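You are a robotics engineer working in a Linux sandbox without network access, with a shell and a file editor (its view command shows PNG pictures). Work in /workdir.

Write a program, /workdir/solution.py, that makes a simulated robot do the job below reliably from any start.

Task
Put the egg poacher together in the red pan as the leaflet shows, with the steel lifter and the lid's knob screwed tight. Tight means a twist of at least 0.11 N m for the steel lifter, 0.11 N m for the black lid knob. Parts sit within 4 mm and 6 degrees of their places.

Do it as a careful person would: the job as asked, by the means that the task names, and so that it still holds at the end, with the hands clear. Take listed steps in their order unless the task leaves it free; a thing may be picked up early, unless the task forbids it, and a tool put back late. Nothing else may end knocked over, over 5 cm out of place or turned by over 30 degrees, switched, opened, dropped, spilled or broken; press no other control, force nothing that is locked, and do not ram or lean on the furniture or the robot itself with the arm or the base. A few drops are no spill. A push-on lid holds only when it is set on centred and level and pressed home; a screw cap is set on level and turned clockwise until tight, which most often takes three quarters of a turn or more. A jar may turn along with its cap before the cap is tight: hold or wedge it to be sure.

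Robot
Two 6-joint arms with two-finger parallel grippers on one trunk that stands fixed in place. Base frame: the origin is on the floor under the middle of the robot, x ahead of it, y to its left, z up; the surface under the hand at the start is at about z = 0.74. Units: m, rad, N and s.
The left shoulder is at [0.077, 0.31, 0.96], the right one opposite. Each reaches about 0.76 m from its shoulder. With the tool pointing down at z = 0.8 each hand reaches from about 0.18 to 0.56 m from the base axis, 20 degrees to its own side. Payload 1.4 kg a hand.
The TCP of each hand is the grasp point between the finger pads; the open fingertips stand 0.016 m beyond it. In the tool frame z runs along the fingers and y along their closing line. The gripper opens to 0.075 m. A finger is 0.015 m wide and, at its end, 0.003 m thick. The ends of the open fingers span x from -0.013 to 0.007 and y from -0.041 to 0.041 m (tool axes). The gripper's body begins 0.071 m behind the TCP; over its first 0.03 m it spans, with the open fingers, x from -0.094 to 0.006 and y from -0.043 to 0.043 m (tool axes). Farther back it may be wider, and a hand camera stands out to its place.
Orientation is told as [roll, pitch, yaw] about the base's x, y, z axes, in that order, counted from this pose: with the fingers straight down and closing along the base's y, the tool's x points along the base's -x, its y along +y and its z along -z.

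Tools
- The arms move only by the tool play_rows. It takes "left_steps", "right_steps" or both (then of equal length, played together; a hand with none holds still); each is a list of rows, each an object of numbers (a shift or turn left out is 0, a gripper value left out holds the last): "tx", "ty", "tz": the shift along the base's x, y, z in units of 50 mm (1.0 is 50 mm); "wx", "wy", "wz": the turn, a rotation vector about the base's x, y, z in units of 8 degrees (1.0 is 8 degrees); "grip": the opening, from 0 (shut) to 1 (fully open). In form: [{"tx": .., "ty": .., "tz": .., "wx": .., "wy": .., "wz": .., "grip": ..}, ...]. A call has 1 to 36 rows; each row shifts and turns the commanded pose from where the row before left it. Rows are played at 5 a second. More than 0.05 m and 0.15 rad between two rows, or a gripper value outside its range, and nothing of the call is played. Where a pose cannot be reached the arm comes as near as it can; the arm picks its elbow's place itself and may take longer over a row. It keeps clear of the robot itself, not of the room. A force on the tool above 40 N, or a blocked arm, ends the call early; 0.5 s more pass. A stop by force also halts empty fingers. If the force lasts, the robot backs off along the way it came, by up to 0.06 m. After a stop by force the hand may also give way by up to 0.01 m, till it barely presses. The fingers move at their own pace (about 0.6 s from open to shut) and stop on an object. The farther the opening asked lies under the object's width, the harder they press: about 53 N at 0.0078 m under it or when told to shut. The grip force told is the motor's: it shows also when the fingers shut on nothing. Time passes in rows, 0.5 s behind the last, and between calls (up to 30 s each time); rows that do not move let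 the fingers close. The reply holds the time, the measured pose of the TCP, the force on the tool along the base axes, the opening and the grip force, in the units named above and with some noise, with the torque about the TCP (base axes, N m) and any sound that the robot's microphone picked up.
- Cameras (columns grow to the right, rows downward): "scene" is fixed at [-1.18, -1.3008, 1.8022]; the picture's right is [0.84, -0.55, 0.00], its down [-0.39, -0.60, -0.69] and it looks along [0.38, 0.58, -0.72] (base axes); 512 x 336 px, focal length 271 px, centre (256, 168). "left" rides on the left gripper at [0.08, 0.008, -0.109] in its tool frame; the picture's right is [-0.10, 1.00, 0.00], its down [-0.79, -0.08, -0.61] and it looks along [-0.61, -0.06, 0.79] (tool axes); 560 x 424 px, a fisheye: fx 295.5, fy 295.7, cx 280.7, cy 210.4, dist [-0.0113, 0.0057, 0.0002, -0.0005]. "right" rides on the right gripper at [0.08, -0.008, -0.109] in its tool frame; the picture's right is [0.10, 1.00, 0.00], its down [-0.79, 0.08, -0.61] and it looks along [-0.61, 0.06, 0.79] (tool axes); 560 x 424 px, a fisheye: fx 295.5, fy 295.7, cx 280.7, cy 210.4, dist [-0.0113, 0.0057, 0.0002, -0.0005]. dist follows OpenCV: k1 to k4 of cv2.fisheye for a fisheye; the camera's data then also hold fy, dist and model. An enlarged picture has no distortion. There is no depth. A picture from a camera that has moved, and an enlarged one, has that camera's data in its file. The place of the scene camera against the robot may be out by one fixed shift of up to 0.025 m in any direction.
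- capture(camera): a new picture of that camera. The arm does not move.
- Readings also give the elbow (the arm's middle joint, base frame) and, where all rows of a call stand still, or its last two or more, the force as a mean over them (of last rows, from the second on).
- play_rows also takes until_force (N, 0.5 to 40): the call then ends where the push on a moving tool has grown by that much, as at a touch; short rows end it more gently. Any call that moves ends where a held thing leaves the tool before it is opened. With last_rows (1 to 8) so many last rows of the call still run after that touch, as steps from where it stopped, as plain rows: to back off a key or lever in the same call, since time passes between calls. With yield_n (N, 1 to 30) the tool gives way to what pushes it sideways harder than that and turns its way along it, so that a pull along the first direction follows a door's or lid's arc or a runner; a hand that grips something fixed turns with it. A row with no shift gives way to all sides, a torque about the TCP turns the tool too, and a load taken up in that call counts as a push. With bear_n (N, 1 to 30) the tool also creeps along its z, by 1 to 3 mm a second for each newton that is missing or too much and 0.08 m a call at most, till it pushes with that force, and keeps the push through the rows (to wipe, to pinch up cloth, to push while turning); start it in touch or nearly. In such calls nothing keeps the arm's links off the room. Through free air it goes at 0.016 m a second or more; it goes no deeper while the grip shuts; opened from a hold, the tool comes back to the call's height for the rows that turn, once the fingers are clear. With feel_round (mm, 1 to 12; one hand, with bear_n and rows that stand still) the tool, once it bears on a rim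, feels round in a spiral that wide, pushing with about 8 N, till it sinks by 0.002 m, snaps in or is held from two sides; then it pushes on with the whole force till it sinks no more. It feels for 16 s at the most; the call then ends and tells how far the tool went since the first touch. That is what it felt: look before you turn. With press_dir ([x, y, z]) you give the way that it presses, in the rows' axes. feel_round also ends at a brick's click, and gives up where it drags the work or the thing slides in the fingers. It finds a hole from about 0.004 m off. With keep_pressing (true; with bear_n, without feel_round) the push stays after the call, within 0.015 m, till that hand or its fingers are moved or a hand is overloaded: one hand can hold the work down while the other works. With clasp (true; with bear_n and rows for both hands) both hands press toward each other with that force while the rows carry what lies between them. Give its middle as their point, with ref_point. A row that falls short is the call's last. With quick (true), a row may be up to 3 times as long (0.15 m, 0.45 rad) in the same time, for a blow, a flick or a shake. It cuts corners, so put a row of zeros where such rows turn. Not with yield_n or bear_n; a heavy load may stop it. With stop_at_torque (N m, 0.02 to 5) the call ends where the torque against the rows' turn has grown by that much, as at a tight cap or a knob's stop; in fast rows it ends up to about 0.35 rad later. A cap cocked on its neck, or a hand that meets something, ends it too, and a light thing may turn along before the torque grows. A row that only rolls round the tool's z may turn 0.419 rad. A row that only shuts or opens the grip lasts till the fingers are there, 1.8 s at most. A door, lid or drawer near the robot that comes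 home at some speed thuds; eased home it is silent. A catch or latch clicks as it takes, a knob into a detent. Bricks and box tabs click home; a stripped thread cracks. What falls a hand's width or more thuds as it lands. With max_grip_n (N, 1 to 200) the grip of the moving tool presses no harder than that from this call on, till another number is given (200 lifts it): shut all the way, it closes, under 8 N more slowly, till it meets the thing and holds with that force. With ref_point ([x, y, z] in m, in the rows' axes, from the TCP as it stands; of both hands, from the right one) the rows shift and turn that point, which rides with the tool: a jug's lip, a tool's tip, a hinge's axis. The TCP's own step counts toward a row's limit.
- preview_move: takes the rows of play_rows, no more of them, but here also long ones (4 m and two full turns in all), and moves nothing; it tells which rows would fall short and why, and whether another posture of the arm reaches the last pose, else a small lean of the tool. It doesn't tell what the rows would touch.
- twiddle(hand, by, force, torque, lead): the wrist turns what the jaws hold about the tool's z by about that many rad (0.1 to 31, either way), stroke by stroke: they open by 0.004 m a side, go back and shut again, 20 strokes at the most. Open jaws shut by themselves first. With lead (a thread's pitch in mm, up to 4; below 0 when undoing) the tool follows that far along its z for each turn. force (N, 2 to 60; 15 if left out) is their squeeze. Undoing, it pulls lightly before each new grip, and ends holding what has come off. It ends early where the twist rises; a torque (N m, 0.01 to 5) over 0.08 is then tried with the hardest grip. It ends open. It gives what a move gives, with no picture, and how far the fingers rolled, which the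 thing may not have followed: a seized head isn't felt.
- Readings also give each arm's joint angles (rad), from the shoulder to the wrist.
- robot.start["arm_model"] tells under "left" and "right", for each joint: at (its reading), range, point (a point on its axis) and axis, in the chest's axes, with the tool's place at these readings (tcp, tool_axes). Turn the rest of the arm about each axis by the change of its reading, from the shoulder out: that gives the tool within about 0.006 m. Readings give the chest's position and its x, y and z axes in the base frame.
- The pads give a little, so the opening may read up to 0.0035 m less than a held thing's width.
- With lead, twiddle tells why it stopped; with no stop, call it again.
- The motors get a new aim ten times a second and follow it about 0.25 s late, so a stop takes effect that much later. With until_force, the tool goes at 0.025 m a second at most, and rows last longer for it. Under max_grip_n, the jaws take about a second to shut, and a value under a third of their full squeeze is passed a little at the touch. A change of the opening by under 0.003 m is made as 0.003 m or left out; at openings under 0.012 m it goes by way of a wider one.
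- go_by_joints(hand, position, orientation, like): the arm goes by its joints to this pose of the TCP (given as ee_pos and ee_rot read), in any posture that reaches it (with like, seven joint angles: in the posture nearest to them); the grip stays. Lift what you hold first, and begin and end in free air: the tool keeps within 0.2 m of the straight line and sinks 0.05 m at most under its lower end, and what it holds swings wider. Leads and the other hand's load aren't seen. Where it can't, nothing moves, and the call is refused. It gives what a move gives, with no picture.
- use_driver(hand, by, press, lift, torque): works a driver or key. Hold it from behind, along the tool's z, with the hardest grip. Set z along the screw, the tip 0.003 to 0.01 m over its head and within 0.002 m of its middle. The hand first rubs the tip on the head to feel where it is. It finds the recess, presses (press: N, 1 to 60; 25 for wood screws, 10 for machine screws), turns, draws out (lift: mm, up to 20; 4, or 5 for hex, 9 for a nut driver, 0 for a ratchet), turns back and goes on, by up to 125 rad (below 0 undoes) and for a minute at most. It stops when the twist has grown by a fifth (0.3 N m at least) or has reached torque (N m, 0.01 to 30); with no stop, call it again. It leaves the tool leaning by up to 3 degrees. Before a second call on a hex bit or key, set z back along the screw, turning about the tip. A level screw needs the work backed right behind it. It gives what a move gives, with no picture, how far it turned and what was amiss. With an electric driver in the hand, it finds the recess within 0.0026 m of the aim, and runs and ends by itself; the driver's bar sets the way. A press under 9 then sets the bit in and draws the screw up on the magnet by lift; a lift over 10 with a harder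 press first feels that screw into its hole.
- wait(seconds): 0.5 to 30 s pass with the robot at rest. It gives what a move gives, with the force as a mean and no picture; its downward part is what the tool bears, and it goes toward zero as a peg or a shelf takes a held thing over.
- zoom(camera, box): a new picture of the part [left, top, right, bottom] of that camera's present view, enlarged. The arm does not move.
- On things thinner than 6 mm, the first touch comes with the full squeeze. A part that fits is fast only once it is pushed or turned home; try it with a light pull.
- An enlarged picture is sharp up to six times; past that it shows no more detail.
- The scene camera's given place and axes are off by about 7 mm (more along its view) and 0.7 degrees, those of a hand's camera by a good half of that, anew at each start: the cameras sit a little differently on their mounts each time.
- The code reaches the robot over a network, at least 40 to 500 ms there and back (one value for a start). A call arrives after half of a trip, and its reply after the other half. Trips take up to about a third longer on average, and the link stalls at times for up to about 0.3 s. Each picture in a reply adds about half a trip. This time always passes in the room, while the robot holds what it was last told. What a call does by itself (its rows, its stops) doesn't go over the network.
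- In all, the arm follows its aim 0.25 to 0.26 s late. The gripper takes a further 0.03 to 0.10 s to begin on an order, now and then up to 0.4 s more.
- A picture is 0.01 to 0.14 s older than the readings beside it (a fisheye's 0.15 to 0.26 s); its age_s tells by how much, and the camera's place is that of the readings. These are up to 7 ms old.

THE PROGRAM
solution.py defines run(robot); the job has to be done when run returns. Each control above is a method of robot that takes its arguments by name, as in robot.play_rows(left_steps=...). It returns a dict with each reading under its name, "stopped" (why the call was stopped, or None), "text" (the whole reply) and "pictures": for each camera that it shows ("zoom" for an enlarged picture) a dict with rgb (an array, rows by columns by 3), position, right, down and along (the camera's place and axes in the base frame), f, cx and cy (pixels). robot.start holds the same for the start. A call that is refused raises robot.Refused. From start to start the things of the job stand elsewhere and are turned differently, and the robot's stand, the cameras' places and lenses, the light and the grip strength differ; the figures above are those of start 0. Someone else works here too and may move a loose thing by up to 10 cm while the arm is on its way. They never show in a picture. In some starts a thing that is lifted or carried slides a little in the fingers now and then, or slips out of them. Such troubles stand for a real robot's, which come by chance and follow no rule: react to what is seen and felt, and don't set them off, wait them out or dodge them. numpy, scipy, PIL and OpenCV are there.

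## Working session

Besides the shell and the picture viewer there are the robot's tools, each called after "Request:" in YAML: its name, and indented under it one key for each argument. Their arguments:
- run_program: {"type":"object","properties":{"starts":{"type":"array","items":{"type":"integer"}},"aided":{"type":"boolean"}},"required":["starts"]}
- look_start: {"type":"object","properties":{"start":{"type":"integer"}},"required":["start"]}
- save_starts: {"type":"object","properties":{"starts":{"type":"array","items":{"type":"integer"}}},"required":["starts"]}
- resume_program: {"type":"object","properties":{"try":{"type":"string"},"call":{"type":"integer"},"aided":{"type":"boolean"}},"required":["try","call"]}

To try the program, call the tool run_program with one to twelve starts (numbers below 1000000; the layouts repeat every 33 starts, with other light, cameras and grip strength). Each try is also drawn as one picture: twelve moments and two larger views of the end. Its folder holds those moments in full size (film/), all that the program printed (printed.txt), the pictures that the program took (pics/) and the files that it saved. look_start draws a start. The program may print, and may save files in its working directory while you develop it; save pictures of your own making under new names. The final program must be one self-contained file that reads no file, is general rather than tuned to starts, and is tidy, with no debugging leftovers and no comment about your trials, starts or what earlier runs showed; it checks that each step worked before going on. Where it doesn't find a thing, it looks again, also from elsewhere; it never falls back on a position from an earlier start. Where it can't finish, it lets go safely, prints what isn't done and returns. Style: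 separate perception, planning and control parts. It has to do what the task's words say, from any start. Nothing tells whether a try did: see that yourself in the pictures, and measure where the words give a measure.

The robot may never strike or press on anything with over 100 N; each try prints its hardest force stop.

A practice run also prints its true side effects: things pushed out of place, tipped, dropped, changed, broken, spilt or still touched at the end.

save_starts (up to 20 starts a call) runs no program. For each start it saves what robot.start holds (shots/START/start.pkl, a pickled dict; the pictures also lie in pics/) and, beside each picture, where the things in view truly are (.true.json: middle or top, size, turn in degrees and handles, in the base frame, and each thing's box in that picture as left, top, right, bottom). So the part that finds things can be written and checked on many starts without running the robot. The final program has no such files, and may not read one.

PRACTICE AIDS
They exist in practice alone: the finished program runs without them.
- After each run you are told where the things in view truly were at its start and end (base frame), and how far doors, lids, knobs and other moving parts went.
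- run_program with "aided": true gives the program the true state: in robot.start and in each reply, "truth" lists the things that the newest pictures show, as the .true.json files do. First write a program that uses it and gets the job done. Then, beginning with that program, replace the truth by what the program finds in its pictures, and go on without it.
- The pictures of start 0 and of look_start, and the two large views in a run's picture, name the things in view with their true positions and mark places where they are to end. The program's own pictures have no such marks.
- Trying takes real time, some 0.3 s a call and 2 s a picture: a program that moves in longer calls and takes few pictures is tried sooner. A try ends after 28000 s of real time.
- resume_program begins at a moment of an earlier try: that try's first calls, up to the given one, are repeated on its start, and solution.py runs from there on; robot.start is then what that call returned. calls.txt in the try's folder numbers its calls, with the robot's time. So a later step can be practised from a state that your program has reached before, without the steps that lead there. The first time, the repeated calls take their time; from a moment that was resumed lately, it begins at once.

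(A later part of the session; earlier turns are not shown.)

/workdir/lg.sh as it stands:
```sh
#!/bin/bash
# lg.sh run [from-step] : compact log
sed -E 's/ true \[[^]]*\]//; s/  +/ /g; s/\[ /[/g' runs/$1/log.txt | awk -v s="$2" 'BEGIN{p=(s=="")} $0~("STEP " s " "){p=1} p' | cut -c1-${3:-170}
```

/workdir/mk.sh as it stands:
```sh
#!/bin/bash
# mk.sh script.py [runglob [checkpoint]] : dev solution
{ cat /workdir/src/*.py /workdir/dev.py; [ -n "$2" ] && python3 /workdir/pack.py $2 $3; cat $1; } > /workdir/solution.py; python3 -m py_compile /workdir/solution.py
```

```bash
cd /workdir; ./mk.sh e/full.py; cat src/a_geometry.py src/b_parts.py src/b_shapes.py
```

```text
"""Assembles the egg poacher: plate, lifter, four cups, lid and knob, in the leaflet's order.

The file has four parts: geometry (arms and parts), perception, planning and control,
followed by the job that ties them together. Lengths are in metres and angles in radians,
unless a name or a comment says otherwise. A pose is a 4 x 4 matrix in the base frame; most
functions also take arrays of poses.
"""
import contextlib
import functools
import itertools
from dataclasses import dataclass, field

import cv2
import numpy as np
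from scipy import fft, ndimage, sparse
from scipy.spatial.transform import Rotation


class Mishap(Exception):
    """A step went otherwise than planned."""


# ======================================================================================
# Geometry
# ======================================================================================

MM = 1e-3
DEG = np.pi / 180
X, Y, Z = np.eye(3)
SIDES = ("left", "right")
TABLE_Z = 0.74


def shift(vectors):
    vectors = np.asarray(vectors, float)
    poses = np.tile(np.eye(4), vectors.shape[:-1] + (1, 1))
    poses[..., :3, 3] = vectors
    return poses


def rotate(vectors):
    """The turns given by rotation vectors."""
    poses = shift(np.zeros(np.shape(vectors)))
    matrices = Rotation.from_rotvec(np.reshape(vectors, (-1, 3))).as_matrix()
    poses[..., :3, :3] = matrices.reshape(poses.shape[:-2] + (3, 3))
    return poses


def spin(axis, angles):
    return rotate(np.multiply.outer(angles, axis))


def raised(pose, heights):
    return shift(np.multiply.outer(heights, Z)) @ pose


def levelled(pose):
    return shift(place_of(pose)) @ spin(Z, yaw_of(pose))


def place_of(pose):
    return pose[..., :3, 3]


def axis_of(pose):
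    return pose[..., :3, 2]


def inverse(pose):
    return np.linalg.inv(pose)


def transform(pose, points):
    return points @ np.swapaxes(pose[..., :3, :3], -1, -2) + pose[..., None, :3, 3]


def nudged(pose, step):
    """The pose shifted by step[:3] and turned about its own origin by step[3:]."""
    centre = place_of(pose)
    return shift(centre + step[..., :3]) @ rotate(step[..., 3:]) @ shift(-centre) @ pose


def difference(pose, reference):
    """The step that takes the reference to the pose."""
    turn = pose[..., :3, :3] @ np.swapaxes(reference[..., :3, :3], -1, -2)
    vectors = Rotation.from_matrix(turn.reshape(-1, 3, 3)).as_rotvec().reshape(turn.shape[:-1])
    return np.concatenate([place_of(pose) - place_of(reference), vectors], -1)


def length(vectors):
    return np.linalg.norm(vectors, axis=-1)


def unit(vectors):
    return vectors / (length(vectors)[..., None] + 1e-12)


def wrap(angle, period=2 * np.pi):
    return (angle + period / 2) % period - period / 2


def heading(vector):
    return np.arctan2(vector[..., 1], vector[..., 0])


def yaw_of(pose):
    return heading(pose[..., :3, 0])


def tilt(pose):
    return np.arccos(np.clip(pose[..., 2, 2], -1, 1))


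def apart(a, b):
    """The level distance between two poses."""
    return length(a[..., :2, 3] - b[..., :2, 3])


def around(count):
    return np.arange(count) * 2 * np.pi / count


def circle(angles):
    return np.stack([np.cos(angles), np.sin(angles), np.zeros_like(angles)], -1)


def lattice(*axes):
    """All combinations of the values, one to a row."""
    return np.stack(np.meshgrid(*axes, indexing="ij"), -1).reshape(-1, len(axes)).astype(float)


# ---- The arms ------------------------------------------------------------------------

TOOL_DOWN = np.diag([-1.0, 1.0, -1.0, 1.0])
ARM_BASE = {"left": np.array([0.06, 0.3, 0.96]), "right": np.array([0.06, -0.3, 0.96])}
SHOULDER, UPPER_ARM, FOREARM, WRIST = 0.02, 0.264, np.array([-0.06, 0, 0.245]), 0.074
TCP_FROM_WRIST = np.array([0.044, 0, 0.1664])
JOINT_LOW = np.array([-2.583, -1.535, 0.45, -1.535, -1.535, -2.059])
JOINT_HIGH = np.array([2.583, 2.059, 2.88, 1.535, 1.535, 2.059])
ELBOW_STRAIGHT = np.arctan2(-FOREARM[0], FOREARM[2])
STIFFNESS = np.array([80, 80, 80, 20, 10, 10])  # of the joints, in N m a radian
FULL_OPENING = 0.075
PAD = np.array([0.3, 0, 11]) * MM  # the middle of the fingers' ends, in the tool frame


def tool_pose(pad, yaw=0.0, pitch=0.0):
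    """The hand with its pads at a point, leant from straight down so that it points toward the yaw."""
    return shift(pad) @ spin(Z, yaw) @ spin(-Y, pitch) @ TOOL_DOWN @ shift(-PAD)


def forward(side, q):
    offsets = (ARM_BASE[side], SHOULDER * X, UPPER_ARM * Z, FOREARM, WRIST * Z, 0 * Z)
    pose = np.eye(4)
    for k, (offset, axis) in enumerate(zip(offsets, (Z, Y, Y, Y, X, Z))):
        pose = pose @ shift(offset) @ spin(axis, q[..., k])
    return pose @ shift(TCP_FROM_WRIST)


def joints_for(side, pose, elbow_range=(ELBOW_STRAIGHT, np.pi + ELBOW_STRAIGHT)):
    """The elbow-up joint angles of a tool pose; the tool falls short rather than leave the elbow's range."""
    wrist = place_of(pose) - pose[..., :3, :3] @ TCP_FROM_WRIST - ARM_BASE[side]
    swing = heading(wrist)
    cos, sin = np.cos(swing)[..., None], np.sin(swing)[..., None]
    ahead = cos * pose[..., 0, :3] + sin * pose[..., 1, :3]
    across = cos * pose[..., 1, :3] - sin * pose[..., 0, :3]
    lean = -np.arcsin(np.clip(across[..., 2], -1, 1))
    pitch = np.arctan2(ahead[..., 2], pose[..., 2, 2]) % (2 * np.pi)
    roll = np.arctan2(across[..., 0], across[..., 1])
    out = length(wrist[..., :2]) - SHOULDER - WRIST * np.sin(pitch)
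    rise = wrist[..., 2] - WRIST * np.cos(pitch)
    forearm = length(FOREARM)
    cosine = (out ** 2 + rise ** 2 - UPPER_ARM ** 2 - forearm ** 2) / (2 * UPPER_ARM * forearm)
    bend = np.clip(np.arccos(np.clip(cosine, -1, 1)), *np.subtract(elbow_range, ELBOW_STRAIGHT))
    shoulder = np.arctan2(out, rise) - np.arctan2(forearm * np.sin(bend), UPPER_ARM + forearm * np.cos(bend))
    elbow = bend + ELBOW_STRAIGHT
    return np.stack([swing, shoulder, elbow, pitch - shoulder - elbow, lean, roll], -1)


def give(side, q, force):
    """How far the soft joints have to be sent past q for the pads to exert a force there."""
    poses = forward(side, q[..., None, :] + np.r_[np.zeros((1, 6)), 1e-6 * np.eye(6)])
    work = place_of(poses @ shift(PAD)) @ force
    return (work[..., 1:] - work[..., :1]) / 1e-6 / STIFFNESS


def leeway(q):
    """How far the joints stand from their nearest limit; below zero, the pose is out of reach."""
    return np.minimum(q - JOINT_LOW, JOINT_HIGH - q).min(-1)


class ArmModel:
    """Relates one arm's readings to where its hand and its camera truly are.

    The errors are six joint offsets, a step of the camera on its mount, and the rise, roll
    and pitch of the arm's base.
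    """

    USUAL = np.array([0, 0.7, 0, 0, 0, 0, 0, 0, 0, 0, 0, 0, 0, 0, -0.7]) * DEG
    SPREAD = np.r_[np.array([2, 0.6, 0.7, 2, 2, 2]) * DEG, [5 * MM] * 3, [0.4 * DEG] * 3,
                   1 * MM, 0.15 * DEG, 0.3 * DEG]
    SAG = np.array([0, 0, 0, 0.018, 0, 0])  # how far the wrist droops under the hand held level

    def __init__(self, side, given_mount, errors=USUAL):
        self.side, self.given_mount, self.errors = side, given_mount, errors
        self.mount = nudged(given_mount, errors[6:12])
        base = shift(ARM_BASE[side])
        self.base = nudged(base, np.r_[0, 0, errors[12:], 0]) @ inverse(base)

    def _bias(self, q):
        return self.errors[:6] + self.SAG * np.sin(q[..., 1:4].sum(-1, keepdims=True))

    def tool(self, q):
        """The true tool pose at the read joint angles q."""
        return self.base @ forward(self.side, q + self._bias(q))

    def joints(self, pose, *elbow_range):
        """The read joint angles that put the tool at a true pose."""
        q = joints_for(self.side, inverse(self.base) @ pose, *elbow_range)
        return q - self._bias(q - self.errors[:6])

    def nearest_joints(self, pose, least_elbow):
        """Joint angles within their ranges that bring the tool near a pose."""
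        q = self.joints(pose, (least_elbow, JOINT_HIGH[2] - 0.06))
        return np.clip(q, JOINT_LOW + 0.02, JOINT_HIGH - 0.02)


# ---- The hand ------------------------------------------------------------------------

# A finger's sections along the tool's z, in mm: z, its two edges in x, and its thickness.
FINGER = np.array([(16, 7.7, -7.3, 1.8), (-9, 7.7, -24, 6), (-40, 7.7, -46, 18),
                   (-55, 7.7, -92, 25), (-71, 7.7, -94, 25)])


def hand_hulls(opening):
    """Convex bodies that cover what the hand's own camera sees of it, in the tool frame."""
    hulls = [lattice((-94, -40, 9), (-45, 0, 45), (-64, -100)) * MM,
             lattice((-72, -40, -12), (-32, 0, 32), (-90, -170)) * MM]
    for sign, k in itertools.product((1, -1), range(len(FINGER) - 1)):
        corners = [lattice((near, far), (0, thick), (z,)) for z, near, far, thick in FINGER[k:k + 2]]
        hulls.append((np.vstack(corners) * MM + [0, opening / 2, 0]) * [1, sign, 1])
    return hulls


# ---- Shapes, all given in mm ---------------------------------------------------------

SHARP, ROUND, UNSEEN = 2, 1, 0  # how a corner of a profile shows in a picture


def spaced(a, b, spacing):
    """Evenly spaced points between a and b."""
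    count = max(1, round(length(b - a) / spacing))
    return a + (np.arange(count)[:, None] + 0.5) / count * (b - a)


class Lathe:
    """A solid of revolution about z; its profile of (r, z, kind) runs counterclockwise."""

    def __init__(self, profile, spacing, pose=np.eye(4)):
        self.pose, self.spacing = pose, spacing * MM
        self.corners, self.kinds = np.array(profile)[:, :2] * MM, np.array(profile)[:, 2]
        self.normals = unit(np.diff(self.corners, axis=0))[:, ::-1] * [1, -1]
        self.levels = (self.normals * self.corners[1:]).sum(1)
        rings = [(k, a) for k, (r, _) in enumerate(self.corners) if self.kinds[k] != UNSEEN
                 for a in around(int(max(12, 2 * np.pi * r / self.spacing)))]
        self.ring, self.ring_angle = np.array([k for k, _ in rings], int), np.array([a for _, a in rings])

    def edges(self, eye):
        """The creases and the silhouette for an eye: points and the directions of the edges there."""
        outward = circle(self.ring_angle)
        points = [outward * self.corners[self.ring, :1] + Z * self.corners[self.ring, 1:]]
        facing = np.c_[outward @ eye, np.full(len(outward), eye[2])] @ self.normals.T > self.levels
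        before, after = (facing[np.arange(len(facing)), np.clip(self.ring - k, 0, len(self.levels) - 1)] for k in (1, 0))
        shown = (before != after) | (self.kinds[self.ring] == SHARP) & before
        points, tangents = [points[0][shown]], [np.cross(Z, outward[shown])]
        for k, (normal, level) in enumerate(zip(self.normals, self.levels)):
            reach = normal[0] * length(eye[:2])
            if reach > abs(level - normal[1] * eye[2]) and length(self.corners[k + 1] - self.corners[k]) > 2 * MM:
                for side in circle(heading(eye) + np.array([-1, 1]) * np.arccos((level - normal[1] * eye[2]) / reach)):
                    a, b = self.corners[k:k + 2] @ np.array([side, Z])
                    points.append(spaced(a, b, self.spacing))
                    tangents.append(np.tile(unit(b - a), (len(points[-1]), 1)))
        return np.vstack(points), np.vstack(tangents)

    def hides(self, points, eye):
        """Whether the solid stands between each point and the eye."""
        ray, (across, up) = unit(eye - points), self.normals.T
        rest, slope = self.levels - up * points[:, 2:], up * ray[:, 2:]
        a = across ** 2 * (ray[:, :2] ** 2).sum(1, keepdims=True) - slope ** 2 + 1e-12
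        b = across ** 2 * (ray[:, :2] * points[:, :2]).sum(1, keepdims=True) + rest * slope
        c = across ** 2 * (points[:, :2] ** 2).sum(1, keepdims=True) - rest ** 2
        distance = (np.multiply.outer([-1, 1], np.sqrt(np.maximum(b * b - a * c, 0))) - b) / a
        hit = points[:, None] + distance[..., None] * ray[:, None]
        hit = np.stack([length(hit[..., :2]), hit[..., 2]], -1)
        on_face = length(hit - self.corners[1:]) + length(hit - self.corners[:-1]) \
            < length(np.diff(self.corners, axis=0)) + 1e-6
        return (on_face & (distance > 1.5 * MM)).any((0, 2))

    def surface(self, spacing):
        profile = np.vstack([np.r_[[a], spaced(a, b, spacing)] for a, b in zip(self.corners, self.corners[1:])])
        return np.vstack([r * circle(around(int(2 * np.pi * r / spacing) + 3)) + z * Z for r, z in profile])


class Block:
    """A box between two corners; its edges are left out so far from their ends."""

    def __init__(self, low, high, spacing, rounding=0.0, pose=np.eye(4)):
        self.low, self.high, self.pose = np.array(low) * MM, np.array(high) * MM, pose
        corners = lattice(*zip(self.low, self.high))
        lines = [(a, b, unit(b - a) * rounding * MM) for a, b in itertools.combinations(corners, 2)
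                 if (a != b).sum() == 1 and length(b - a) > 2 * rounding * MM]
        points = [spaced(a + inset, b - inset, spacing * MM) for a, b, inset in lines]
        self.points = np.vstack(points)
        self.tangents = np.repeat([unit(b - a) for a, b, _ in lines], [len(p) for p in points], axis=0)

    def edges(self, eye):
        return self.points, self.tangents

    def hides(self, points, eye):
        ray = unit(eye - points) + 1e-9
        bounds = np.array([self.low - points, self.high - points]) / ray
        return bounds.max(0).min(1) > np.maximum(bounds.min(0).max(1), 0) + 0.5 * MM

    def surface(self, spacing):
        axes = [np.linspace(a, b, int((b - a) / spacing) + 2) for a, b in zip(self.low, self.high)]
        return np.vstack([lattice(*[axis[[0, -1]] if i == k else axis for i, axis in enumerate(axes)])
                          for k in range(3)])


def rod(a, b, radius, spacing):
    a, b = np.array(a) * MM, np.array(b) * MM
    pose = shift(a) @ spin(Z, heading(b - a)) @ spin(Y, np.pi / 2)
    return Lathe([(0, 0, UNSEEN), (radius, 0, UNSEEN), (radius, length(b - a) / MM, UNSEEN)], spacing, pose)


class Shape:
    """A thing's shape as a set of solids. Its origin is the middle of its underside.

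    Its marks are the solids that show how it is turned about z. It looks the same after a turn
    by its period (0 for any turn), and can lie at rest with the given tilts. Its sheets have no
    edges of their own, and its glass hides nothing.
    """

    def __init__(self, name, solids, marks=(), period=0, tilts=(0,), weight=0.0, sheets=(), glass=()):
        self.name, self.solids, self.marks = name, [*solids, *marks], marks
        self.sheets, self.glass, self.weight = sheets, glass, weight
        self.period, self.tilts = period * DEG, np.array(tilts) * DEG
        rough = self.surface(6 * MM)
        self.middle = (rough.max(0) + rough.min(0)) / 2
        self.radius = length(rough - self.middle).max()
        self.large = self.radius > 0.06

    def cloud(self):
        return self.surface(1.4 * MM)

    def sparse(self):
        return self.surface(self.radius / 12)

    def resting(self, spot, turn):
        """The pose with a given turn whose middle is over a spot and whose lowest point is as high as that."""
        centred = turn @ shift(-self.middle)
        return shift(spot - transform(centred, self.sparse)[..., 2:].min(-2) * Z) @ centred

    def centre(self, pose):
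        return place_of(pose @ shift(self.middle))

    def surface(self, spacing):
        solids = (*self.solids, *self.sheets, *self.glass)
        return np.vstack([transform(solid.pose, solid.surface(spacing)) for solid in solids])

    def may_hide(self, pose, centre, radius, eye):
        """Whether the thing comes near the eye's line of sight to a ball."""
        ray, own = centre - eye, self.centre(pose) - eye
        return length(own - np.clip(own @ ray / (ray @ ray), 0, 1) * ray) < self.radius + radius

    def hides(self, pose, points, eye, own=False):
        hidden = np.zeros(len(points), bool)
        for solid in self.solids if own else (*self.solids, *self.sheets):
            local = transform(inverse(pose @ solid.pose), np.r_[points, [eye]])
            hidden |= solid.hides(local[:-1], local[-1])
        return hidden

    def outline(self, pose, eye, marks_only=False):
        """The edges that an eye sees of the thing at a pose: points and directions."""
        points, tangents = [], []
        for solid in self.marks if marks_only else self.solids:
            whole = pose @ solid.pose
            own_points, own_tangents = solid.edges(transform(inverse(whole), eye[None])[0])
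            points.append(transform(whole, own_points))
            tangents.append(own_tangents @ whole[:3, :3].T)
        points, tangents = np.vstack(points), np.vstack(tangents)
        shown = ~self.hides(pose, points, eye, own=True)
        return points[shown], tangents[shown]


def stud(foot, top):
    return Lathe([(3, foot, ROUND), (3, top - 1, ROUND), (2.2, top, ROUND), (0, top, UNSEEN)], 2.5)


def pan_handle(end):
    bars = (((97, 30), (113, 30)), ((122, 19), (122, -19)), ((97, -30), (113, -30)))
    return [rod((end * a[0], a[1], 54.7), (end * b[0], b[1], 54.7), 4.8, 4) for a, b in bars]


LEDGE, RIM, PLATE_TOP, FLANGE, LID_LIP, LID_TOP = np.array([40, 67.5, 1.6, 27, 6.5, 29]) * MM
STUD_LENGTH = 14.4 * MM
HOLES = circle(around(4) + np.pi / 4) * 50.1 * MM

PAN = Shape("pan", [
    Lathe([(0, 0, UNSEEN), (80.7, 1, ROUND), (82.7, 3, ROUND), (82.7, 36.6, UNSEEN), (92.3, 36.6, ROUND),
           (96, 66.5, SHARP), (95.5, 67.5, UNSEEN), (91.5, 67.5, SHARP), (89.8, 39.5, UNSEEN),
           (80.2, 39.5, SHARP), (80.2, 2.4, UNSEEN), (0, 2.4, UNSEEN)], 9)],
    marks=pan_handle(1) + pan_handle(-1), period=180)
HANDLES = np.array([(122, 0, 59), (-122, 0, 59)]) * MM
PLATE = Shape("cup plate", [
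    Lathe([(82, 0, UNSEEN), (88.6, 0, ROUND), (88.6, 1.6, SHARP), (82, 1.6, UNSEEN)], 8), stud(1.6, 16)],
    marks=[Lathe([(34, 1.6, UNSEEN), (29, 1.6, SHARP), (29, 0, ROUND), (34, 0, UNSEEN)], 6, shift(hole))
           for hole in HOLES],
    period=90, weight=1.5, sheets=[Lathe([(82, 1.6, UNSEEN), (0, 1.6, UNSEEN)], 8)])
PLATE.cloud = PLATE.cloud[length(PLATE.cloud[:, None, :2] - HOLES[:, :2]).min(1) > 28.9 * MM]
LIFTER = Shape("steel lifter", [
    Lathe([(0, 3, UNSEEN), (3.2, 3, UNSEEN), (3.2, 0, SHARP), (8.4, 0, SHARP), (9, 0.6, ROUND), (9, 15.5, SHARP),
           (12, 19, SHARP), (12, 32, ROUND), (11.4, 33.4, ROUND), (10, 34, ROUND), (0, 34, UNSEEN)], 2)],
    tilts=(0, 90, 180))
CUP_RIM = [(29, 27, UNSEEN), (32.5, 27, ROUND), (32.5, 29, SHARP), (26.4, 29, SHARP), (25.9, 27, UNSEEN)]
CUP = Shape("cup", [
    Lathe([(0, 0, UNSEEN), (20.1, 0, ROUND), (22.1, 2, ROUND), *CUP_RIM[:-1], (20, 2, UNSEEN), (0, 2, UNSEEN)], 4)],
    marks=[Block((27.6, -7.8, 29), (30.5, 7.8, 45.6), 1.6, 1.6)], period=360, tilts=(0, 68, 20, 165))
LID = Shape("glass lid", [
    Lathe([(85, 0, UNSEEN), (88, 0, ROUND), (88, 6.5, UNSEEN), (97, 6.5, ROUND), (97, 9.4, SHARP),
           (85.3, 11, SHARP), (85, 0, UNSEEN)], 8),
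    Lathe([(0, 27, UNSEEN), (16.1, 27, UNSEEN), (16.1, 29, SHARP), (0, 29, UNSEEN)], 3), stud(29, 43.4)],
    weight=3.3, glass=[Lathe([(85, 11, UNSEEN), (55, 21.5, UNSEEN), (16, 27, UNSEEN)], 8)])
KNOB = Shape("lid knob", [
    Lathe([(0, 0, UNSEEN), (11.3, 0, ROUND), (11.9, 0.6, ROUND), (11.9, 21.7, UNSEEN), (19.5, 21.7, ROUND),
           (20, 22.2, ROUND), (20, 31.4, ROUND), (19.2, 33.2, ROUND), (17.4, 34, ROUND), (0, 34, UNSEEN)], 2.5)],
    tilts=(0, 90, 70, 180))
BOARD = Shape("board", [Block((-150, -150, 0), (150, 150, 10), 12, 20)], period=90)
LEAFLET = Shape("leaflet", [Block((0, -210, 0), (1, 210, 300), 12, pose=spin(Y, 30 * DEG))], period=360)
```

Request:
run_program:
  starts: [6,14,13,8]
  aided: true

```text
start 6: the program ran to its end; ended at 980 s after 456 calls; force stops 0; side effects: none; picture: runs/030_start6/film.png
truly, at the start (base frame, m): red poacher pan middle [0.475, 0.157, 0.774], turned -93.0 degrees; cup plate middle [0.459, 0.48, 0.767], turned -88.0 degrees; poaching cup middle [0.266, 0.241, 0.763], turned -164.0 degrees; poaching cup middle [0.273, 0.368, 0.773], turned 21.0 degrees; poaching cup middle [0.324, -0.014, 0.773], turned -127.0 degrees; poaching cup middle [0.295, -0.191, 0.773], turned 65.0 degrees; glass lid middle [0.517, -0.201, 0.773], turned -94.0 degrees; steel lifter middle [0.472, 0.368, 0.762], turned -172.0 degrees; black lid knob middle [0.529, 0.052, 0.757], turned -46.0 degrees; cream draining board middle [0.439, -0.155, 0.745], turned -90.0 degrees; grey draining board middle [0.412, 0.431, 0.749], turned -88.0 degrees
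truly, at the end (base frame, m): red poacher pan middle [0.475, 0.157, 0.774], turned -93.0 degrees; cup plate middle [0.474, 0.156, 0.788], turned -92.0 degrees; poaching cup middle [0.266, 0.241, 0.763], turned -164.0 degrees; poaching cup middle [0.273, 0.368, 0.773], turned 21.0 degrees; poaching cup middle [0.324, -0.014, 0.773], turned -127.0 degrees; poaching cup middle [0.295, -0.191, 0.773], turned 65.0 degrees; glass lid middle [0.517, -0.201, 0.773], turned -94.0 degrees; steel lifter middle [0.453, 0.25, 0.751], turned -103.0 degrees; black lid knob middle [0.529, 0.052, 0.757], turned -46.0 degrees; grey draining board middle [0.413, 0.431, 0.749], turned -88.0 degrees; cream draining board middle [0.439, -0.155, 0.745], turned -90.0 degrees; napkin middle [0.627, -0.42, 0.763], its own corners [[0.633, -0.435, 0.741], [0.69, -0.501, 0.745], [0.702, -0.429, 0.771], [0.507, -0.333, 0.743]], 23% lying open

start 14: the program ran to its end; ended at 1736 s after 1224 calls; force stops 0; side effects: none; picture: runs/030_start14/film.png
truly, at the start (base frame, m): red poacher pan middle [0.484, 0.19, 0.774], turned -90.0 degrees; cup plate middle [0.462, 0.554, 0.767], turned -82.0 degrees; poaching cup middle [0.368, 0.358, 0.773], turned -136.0 degrees; poaching cup middle [0.316, 0.469, 0.773], turned 8.0 degrees; poaching cup middle [0.359, 0.006, 0.773], turned -40.0 degrees; poaching cup middle [0.254, -0.122, 0.768], turned -55.0 degrees; glass lid middle [0.577, -0.153, 0.772], turned -2.0 degrees; steel lifter middle [0.483, 0.441, 0.762], turned 87.0 degrees; black lid knob middle [0.458, 0.067, 0.757], turned 0.0 degrees; cream draining board middle [0.422, -0.107, 0.745], turned -92.0 degrees; grey draining board middle [0.421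, 0.5, 0.749], turned -82.0 degrees; leaflet middle [0.724, 0.208, 0.873], turned -90.0 degrees
truly, at the end (base frame, m): red poacher pan middle [0.48, 0.212, 0.774], turned -91.0 degrees; cup plate middle [0.479, 0.213, 0.788], turned -90.0 degrees; poaching cup middle [0.444, 0.248, 0.778], turned 134.0 degrees; poaching cup middle [0.515, 0.249, 0.778], turned 45.0 degrees; poaching cup middle [0.514, 0.179, 0.778], turned -45.0 degrees; poaching cup middle [0.445, 0.179, 0.778], turned -134.0 degrees; glass lid middle [0.481, 0.213, 0.824], turned 34.0 degrees; steel lifter middle [0.479, 0.213, 0.799], turned 57.0 degrees; black lid knob middle [0.481, 0.213, 0.848], turned 128.0 degrees; grey draining board middle [0.421, 0.5, 0.749], turned -82.0 degrees; napkin middle [0.626, -0.37, 0.763], its own corners [[0.633, -0.385, 0.741], [0.689, -0.451, 0.745], [0.702, -0.379, 0.771], [0.507, -0.283, 0.743]], 23% lying open

start 13: the program ran to its end; ended at 1647 s after 1033 calls; force stops 0; side effects: none; picture: runs/030_start13/film.png
truly, at the start (base frame, m): red poacher pan middle [0.584, 0.14, 0.774], turned -90.0 degrees; cup plate middle [0.587, 0.48, 0.767], turned -91.0 degrees; poaching cup middle [0.474, 0.328, 0.773], turned -136.0 degrees; poaching cup middle [0.363, 0.361, 0.767], turned 107.0 degrees; poaching cup middle [0.383, 0.086, 0.763], turned 93.0 degrees; poaching cup middle [0.41, -0.085, 0.773], turned -82.0 degrees; glass lid middle [0.491, -0.249, 0.773], turned 94.0 degrees; steel lifter middle [0.46, 0.5, 0.762], turned 25.0 degrees; black lid knob middle [0.58, -0.012, 0.767], turned -53.0 degrees; cream draining board middle [0.533, -0.153, 0.745], turned -89.0 degrees
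truly, at the end (base frame, m): red poacher pan middle [0.596, 0.129, 0.774], turned -90.0 degrees; cup plate middle [0.596, 0.13, 0.788], turned -91.0 degrees; poaching cup middle [0.56, 0.095, 0.778], turned -137.0 degrees; poaching cup middle [0.631, 0.093, 0.778], turned -44.0 degrees; poaching cup middle [0.561, 0.166, 0.778], turned 134.0 degrees; poaching cup middle [0.631, 0.164, 0.778], turned 45.0 degrees; glass lid middle [0.597, 0.13, 0.824], turned 120.0 degrees; steel lifter middle [0.596, 0.13, 0.799], turned -178.0 degrees; black lid knob middle [0.597, 0.13, 0.848], turned -45.0 degrees; grey draining board middle [0.538, 0.432, 0.749], turned -91.0 degrees

start 8: the program ran to its end; ended at 1579 s after 970 calls; force stops 0; side effects: none; picture: runs/030_start8/film.png
truly, at the start (base frame, m): red poacher pan middle [0.484, 0.09, 0.774], turned -90.0 degrees; cup plate middle [0.473, 0.453, 0.767], turned -91.0 degrees; poaching cup middle [0.303, 0.293, 0.773], turned -3.0 degrees; poaching cup middle [0.251, 0.399, 0.767], turned 86.0 degrees; poaching cup middle [0.27, 0.025, 0.763], turned 35.0 degrees; poaching cup middle [0.272, -0.106, 0.768], turned -74.0 degrees; glass lid middle [0.485, -0.251, 0.773], turned -90.0 degrees; steel lifter middle [0.427, 0.214, 0.752], turned 84.0 degrees; black lid knob middle [0.569, -0.099, 0.767], turned -152.0 degrees; cream draining board middle [0.439, -0.205, 0.745], turned -90.0 degrees; grey draining board middle [0.424, 0.406, 0.749], turned -91.0 degrees
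truly, at the end (base frame, m): red poacher pan middle [0.484, 0.089, 0.774], turned -90.0 degrees; cup plate middle [0.485, 0.088, 0.788], turned -91.0 degrees; poaching cup middle [0.521, 0.122, 0.778], turned 44.0 degrees; poaching cup middle [0.519, 0.052, 0.778], turned -47.0 degrees; poaching cup middle [0.451, 0.124, 0.778], turned 134.0 degrees; poaching cup middle [0.448, 0.053, 0.778], turned -138.0 degrees; glass lid middle [0.484, 0.09, 0.824], turned -62.0 degrees; steel lifter middle [0.485, 0.088, 0.799], turned 140.0 degrees; black lid knob middle [0.484, 0.09, 0.848], turned -140.0 degrees; grey draining board middle [0.424, 0.406, 0.749], turned -91.0 degrees; cream draining board middle [0.439, -0.205, 0.745], turned -90.0 degrees; napkin middle [0.626, -0.47, 0.763], its own corners [[0.633, -0.485, 0.741], [0.689, -0.551, 0.745], [0.702, -0.479, 0.771], [0.507, -0.383, 0.743]], 23% lying open
```

```bash
cd /workdir; ./lg.sh 030_start6 | head -150
```

```text
[0 0s] STEP 0 find the parts m0 cpu 1 mem 114
 search pan s0.93 [0.479, 0.145, 0.774] y-4 t0 0 cpu 18
 search leaflet s1.03 [0.721, 0.127, 0.875] y-5 t0 0 cpu 21
 search board s0.97 [0.434, -0.166, 0.743] y-2 t0 0 cpu 24
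 search board s0.94 [0.424, 0.419, 0.744] y1 t0 0 cpu 26
 search cup plate s0.98 [0.471, 0.468, 0.766] y1 t0 0 cpu 31
 search glass lid s0.90 [0.511, -0.214, 0.772] y-0 t0 0 cpu 34
 search cup s0.98 [0.322, -0.022, 0.773] y-130 t1 0 cpu 38
 search cup s1.03 [0.289, -0.198, 0.773] y65 t1 0 cpu 42
 search cup s0.94 [0.272, 0.233, 0.762] y-165 t1 0 cpu 46
 search cup s0.95 [0.282, 0.36, 0.772] y19 t1 0 cpu 50
 search lid knob s1.05 [0.529, 0.038, 0.756] y-180 t179 0 cpu 54
 search steel lifter s0.74 [0.479, 0.354, 0.763] y13 t93 0 cpu 65
[42 72s] STEP 1 put the cup plate into the pan m0 cpu 65 mem 523
[42 72s] PICK cup plate [0.471, 0.468, 0.766] y1 t0 cost 0.2
 watch steel lifter 0.61
 #24 fit cup plate s0.84 moved [-0. -0. 0. -0. -0. -0.] y0.4 t0.8 y-88 t0 err [11.8 -11.5 0.6]
 #25 refind cup plate s0.84 [0.471, 0.469, 0.768] y0 t1 y-88 t0 err [11.8 -11.5 0.6]
 #26 fit cup plate s0.81 moved [0.1 0.2 -0. 0. 0. 0. ] y0.5 t0.8 y-88 t0 err [11.8 -11.3 0.6]
 approached [-0.1 0.1 0.1 0.1 -0.2 -0.2] F [-0.1 -0.8 0.6]
 #27 held cup plate s0.77 moved [0.1 -0.1 0.4 0.1 0.1 0. ] y0.5 t0.4 y-88 t1 err [12.3 -11.6 1.2]
 picked left grip0 pitch 5 w 0.0043 F [0.2 0.3 -2.3] q [0.38 0.88 1.25 0.97 0.01 0.41]
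 placing goal [0.479, 0.145, 0.78] tilt 0 q [-0.32 0.91 1.22 0.96 -0.03 -0.21]
 #29 held cup plate s0.76 moved [-0.3 0.2 -0.1 0.1 -0. 0.1] y-3.7 t0.0 y-92 t1 err [3.9 -14.8 0.7]
 #30 fit pan s0.74 moved [-0.5 -2.2 0.5 -0.1 0.7 0. ] y-4.0 t0.7 y-93 t0 err [3.8 -14.5 0.5]
 approached [-0. 0.1 0.5 -0.2 0. -0. ] F [-0.5 0.6 0.9]
 down -0.9 [-0. -0.2 -0.7 -0.1 0. -0. ] F [-0.6 0.9 0.1]
 #31 fit pan s0.81 moved [0.8 1. -0. -0. 0.2 -0. ] y-4.0 t0.2 y-93 t0 err [4.3 -13.5 0.4]
 #32 fit cup plate s0.79 moved [-0.1 -0.2 -0.7 0.1 -0.6 0.2] y-3.9 t0.6 y-92 t0 err [4.2 -13.7 0. ]
 MISFIT cup plate [-0.9 -1.1 -0.7 0.1 -0.6 0.2]
[84 154s] STEP 2 set the steel lifter on its stud m0 cpu 68 mem 523
[84 154s] PICK steel lifter [0.479, 0.354, 0.763] y13 t93 cost 24.3
 #35 fit steel lifter s0.64 moved [-0.1 -0. 0.1 -0. 0. 0. ] y18.7 t91.6 y108 t91 err [8.1 -10.2 -0.3]
 #36 refind steel lifter s0.65 [0.479, 0.359, 0.762] y19 t92 y108 t91 err [8.1 -10.2 -0.3]
 #37 fit steel lifter s0.66 moved [1.8 -1.9 0.8 0. 0.1 -0. ] y20.6 t91.5 y108 t91 err [9.8 -12.2 0.5]
 approached [0. 0.4 -0.9 0.1 -0.2 -0.2] F [-0.4 -0.6 0.7]
 #38 held steel lifter s0.68 moved [-0.5 -0.4 0.5 0.1 -0.4 -0.7] y26.8 t91.3 y103 t91 err [8.9 -12.7 1.4]
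 picked left grip0 pitch -91 w 0.0229 F [-0.3 0.7 -0.9] q [0.04 0.9 1.28 1.01 -0.28 -0.05]
 placing stop [0.335, 0.648, 0.752] tilt 90 q [0.94 0.96 1.3 0.92 -0.03 -0.3 ]
[111 191s] STOPPED stopped in row 6 (left hand): the held thing left the tool; the commanded pose is now the measured one
Mishap: stopped in row 6 (left hand): the held thing left the tool; the commanded pose is now the measured one.
[111 191s] STEP 3 set the steel lifter on its stud m1 cpu 72 mem 523
 search steel lifter s0.57 [0.58, -0.336, 0.751] y-168 t84 4 cpu 96
 refit pan 5 0.65
 refit glass lid 5 0.56
 refit cup 5 0.67
 refit cup 5 0.69
 refit cup 5 0.65
 refit cup 5 0.66
 refit lid knob 5 0.71
 search glass lid s0.76 [0.51, -0.214, 0.773] y-0 t1 0 cpu 113
 look_at steel lifter right [0.551, -0.333, 0.871] q [-0.04 0.76 1.21 0.78 -0.04 -0.11]
 #62 refind steel lifter s0.27 [0.58, -0.336, 0.751] y-168 t84 y-103 t81 err [127. -585.8 -0.4]
 look_at steel lifter left [0.468, 0.232, 0.846] q [-0.15 0.82 1.22 1.14 -0.01 0.15]
 #63 fit steel lifter s0.52 moved [-0.5 -0.3 1.4 0. -0.2 -1. ] y-52.2 t75.7 y-103 t81 err [7.5 -17.1 0.7]
 #64 refind steel lifter s0.54 [0.46, 0.233, 0.752] y-52 t76 y-103 t81 err [7.5 -17.1 0.7]
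[162 310s] PICK steel lifter [0.46, 0.233, 0.752] y-52 t76 cost inf
Mishap: there is no way to take the steel lifter.
[162 310s] STEP 4 set the steel lifter on its stud m2 cpu 117 mem 523
 refit pan 5 0.7
 refit glass lid 5 0.6
 refit cup 5 0.64
 refit cup 5 0.66
 refit cup 5 0.65
 refit cup 5 0.66
 refit lid knob 5 0.71
 refit steel lifter 3 0.48
 search steel lifter s0.62 [0.458, 0.236, 0.749] y-55 t75 5 cpu 138
 look_at steel lifter left [0.463, 0.232, 0.84] q [-0.15 0.63 1.55 0.82 0.01 0.15]
 #88 fit steel lifter s0.55 moved [-1. 0.3 2. 0. -1. 0.1] y-64.8 t81.7 y-103 t81 err [6.4 -13.2 0.2]
 #89 refind steel lifter s0.53 [0.459, 0.237, 0.751] y-65 t82 y-103 t81 err [6.4 -13.2 0.2]
[210 410s] PICK steel lifter [0.459, 0.237, 0.751] y-65 t82 cost inf
Mishap: there is no way to take the steel lifter.
[210 410s] STEP 5 set the steel lifter on its stud m3 cpu 141 mem 523
 refit pan 5 0.6
 refit glass lid 5 0.61
 refit cup 5 0.69
 refit cup 5 0.69
 refit cup 5 0.65
 refit cup 5 0.65
 refit lid knob 5 0.68
 refit steel lifter 3 0.44
 search steel lifter s0.66 [0.459, 0.237, 0.747] y-58 t78 5 cpu 160
 look_at steel lifter left [0.479, 0.233, 0.835] q [-0.12 0.88 1.16 1.14 -0. -0.09]
 #113 fit steel lifter s0.56 moved [-0.4 -2.8 2.2 0. -0.4 -0.2] y-55.1 t77.3 y-103 t81 err [7.8 -16.5 0. ]
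 #114 refind steel lifter s0.62 [0.461, 0.234, 0.751] y-55 t77 y-103 t81 err [7.8 -16.5 0. ]
[258 510s] PICK steel lifter [0.461, 0.234, 0.751] y-55 t77 cost inf
Mishap: there is no way to take the steel lifter.
[258 510s] STEP 6 set the steel lifter on its stud m4 cpu 162 mem 523
 refit pan 5 0.67
 refit glass lid 5 0.54
 refit cup 5 0.61
 refit cup 5 0.67
 refit cup 5 0.61
 refit cup 5 0.66
 refit lid knob 5 0.78
 refit steel lifter 2 0.45
 search glass lid s0.74 [0.509, -0.213, 0.772] y0 t1 0 cpu 184
 search steel lifter s0.66 [0.455, 0.236, 0.753] y-54 t76 5 cpu 205
 look_at steel lifter left [0.474, 0.232, 0.842] q [-0.13 0.85 1.19 1.15 -0.01 -0.08]
 #138 fit steel lifter s0.53 moved [-0.2 0.5 0.4 -0. 0.2 0.1] y-50.5 t75.1 y-103 t81 err [7.9 -16. -0. ]
 #139 refind steel lifter s0.53 [0.461, 0.234, 0.751] y-51 t75 y-103 t81 err [7.9 -16. -0. ]
[306 625s] PICK steel lifter [0.461, 0.234, 0.751] y-51 t75 cost inf
Mishap: there is no way to take the steel lifter.
[306 625s] STEP 7 set the steel lifter on its stud m5 cpu 207 mem 523
 refit pan 5 0.63
 refit glass lid 5 0.54
 refit cup 5 0.63
 refit cup 5 0.65
 refit cup 5 0.64
 refit cup 4 0.64
 refit lid knob 5 0.7
 refit steel lifter 3 0.39
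 search glass lid s0.74 [0.509, -0.213, 0.773] y0 t2 0 cpu 232
 search steel lifter s0.60 [0.457, 0.236, 0.751] y-57 t76 5 cpu 255
 look_at steel lifter left [0.461, 0.232, 0.842] q [-0.15 0.61 1.57 0.81 0.01 0.15]
 #163 fit steel lifter s0.51 moved [-1.2 0.3 2.5 0. -1.1 0.1] y-66.0 t82.2 y-103 t81 err [6.7 -13. 0.3]
 #164 refind steel lifter s0.54 [0.46, 0.237, 0.751] y-66 t82 y-103 t81 err [6.7 -13. 0.3]
[354 741s] PICK steel lifter [0.46, 0.237, 0.751] y-66 t82 cost inf
Mishap: there is no way to take the steel lifter.
[354 741s] STEP 8 set the steel lifter on its stud m6 cpu 258 mem 530
 refit pan 5 0.66
 refit glass lid 5 0.55
 refit cup 5 0.6
 refit cup 5 0.66
 refit cup 5 0.62
 refit cup 5 0.63
 refit lid knob 5 0.71
 refit steel lifter 3 0.49
 search glass lid s0.75 [0.509, -0.214, 0.773] y0 t1 0 cpu 283
 search steel lifter s0.68 [0.458, 0.237, 0.748] y-59 t79 5 cpu 304
 look_at steel lifter left [0.463, 0.234, 0.838] q [-0.13 0.63 1.56 0.81 -0.03 -0.09]
 #188 fit steel lifter s0.47 moved [-1.2 0. 2.5 0. -1.3 1. ] y-65.9 t82.3 y-103 t81 err [6.5 -13.1 0.2]
 #189 refind steel lifter s0.48 [0.459, 0.237, 0.751] y-66 t82 y-103 t81 err [6.5 -13.1 0.2]
 look_at steel lifter left [0.462, 0.235, 0.839] q [-0.13 0.63 1.55 0.82 -0.04 -0.1 ]
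 #190 fit steel lifter s0.49 moved [0.1 -0. -0.1 -0. 0.1 0. ] y-12.3 t81.2 y-103 t81 err [6.4 -13.1 0.9]
 #191 refind steel lifter s0.49 [0.459, 0.237, 0.752] y-12 t81 y-103 t81 err [6.4 -13.1 0.9]
[404 858s] PICK steel lifter [0.459, 0.237, 0.752] y-12 t81 cost inf
Mishap: there is no way to take the steel lifter.
[404 858s] STEP 9 set the steel lifter on its stud m7 cpu 309 mem 530
 refit pan 5 0.61
 refit glass lid 5 0.61
 refit cup 5 0.59
 refit cup 5 0.69
 refit cup 5 0.66
 refit cup 5 0.62
 refit lid knob 5 0.63
 refit steel lifter 4 0.43
 search steel lifter s0.64 [0.459, 0.236, 0.748] y-9 t78 5 cpu 337
 look_at steel lifter left [0.464, 0.233, 0.839] q [-0.13 0.64 1.55 0.83 -0.08 -0.35]
```

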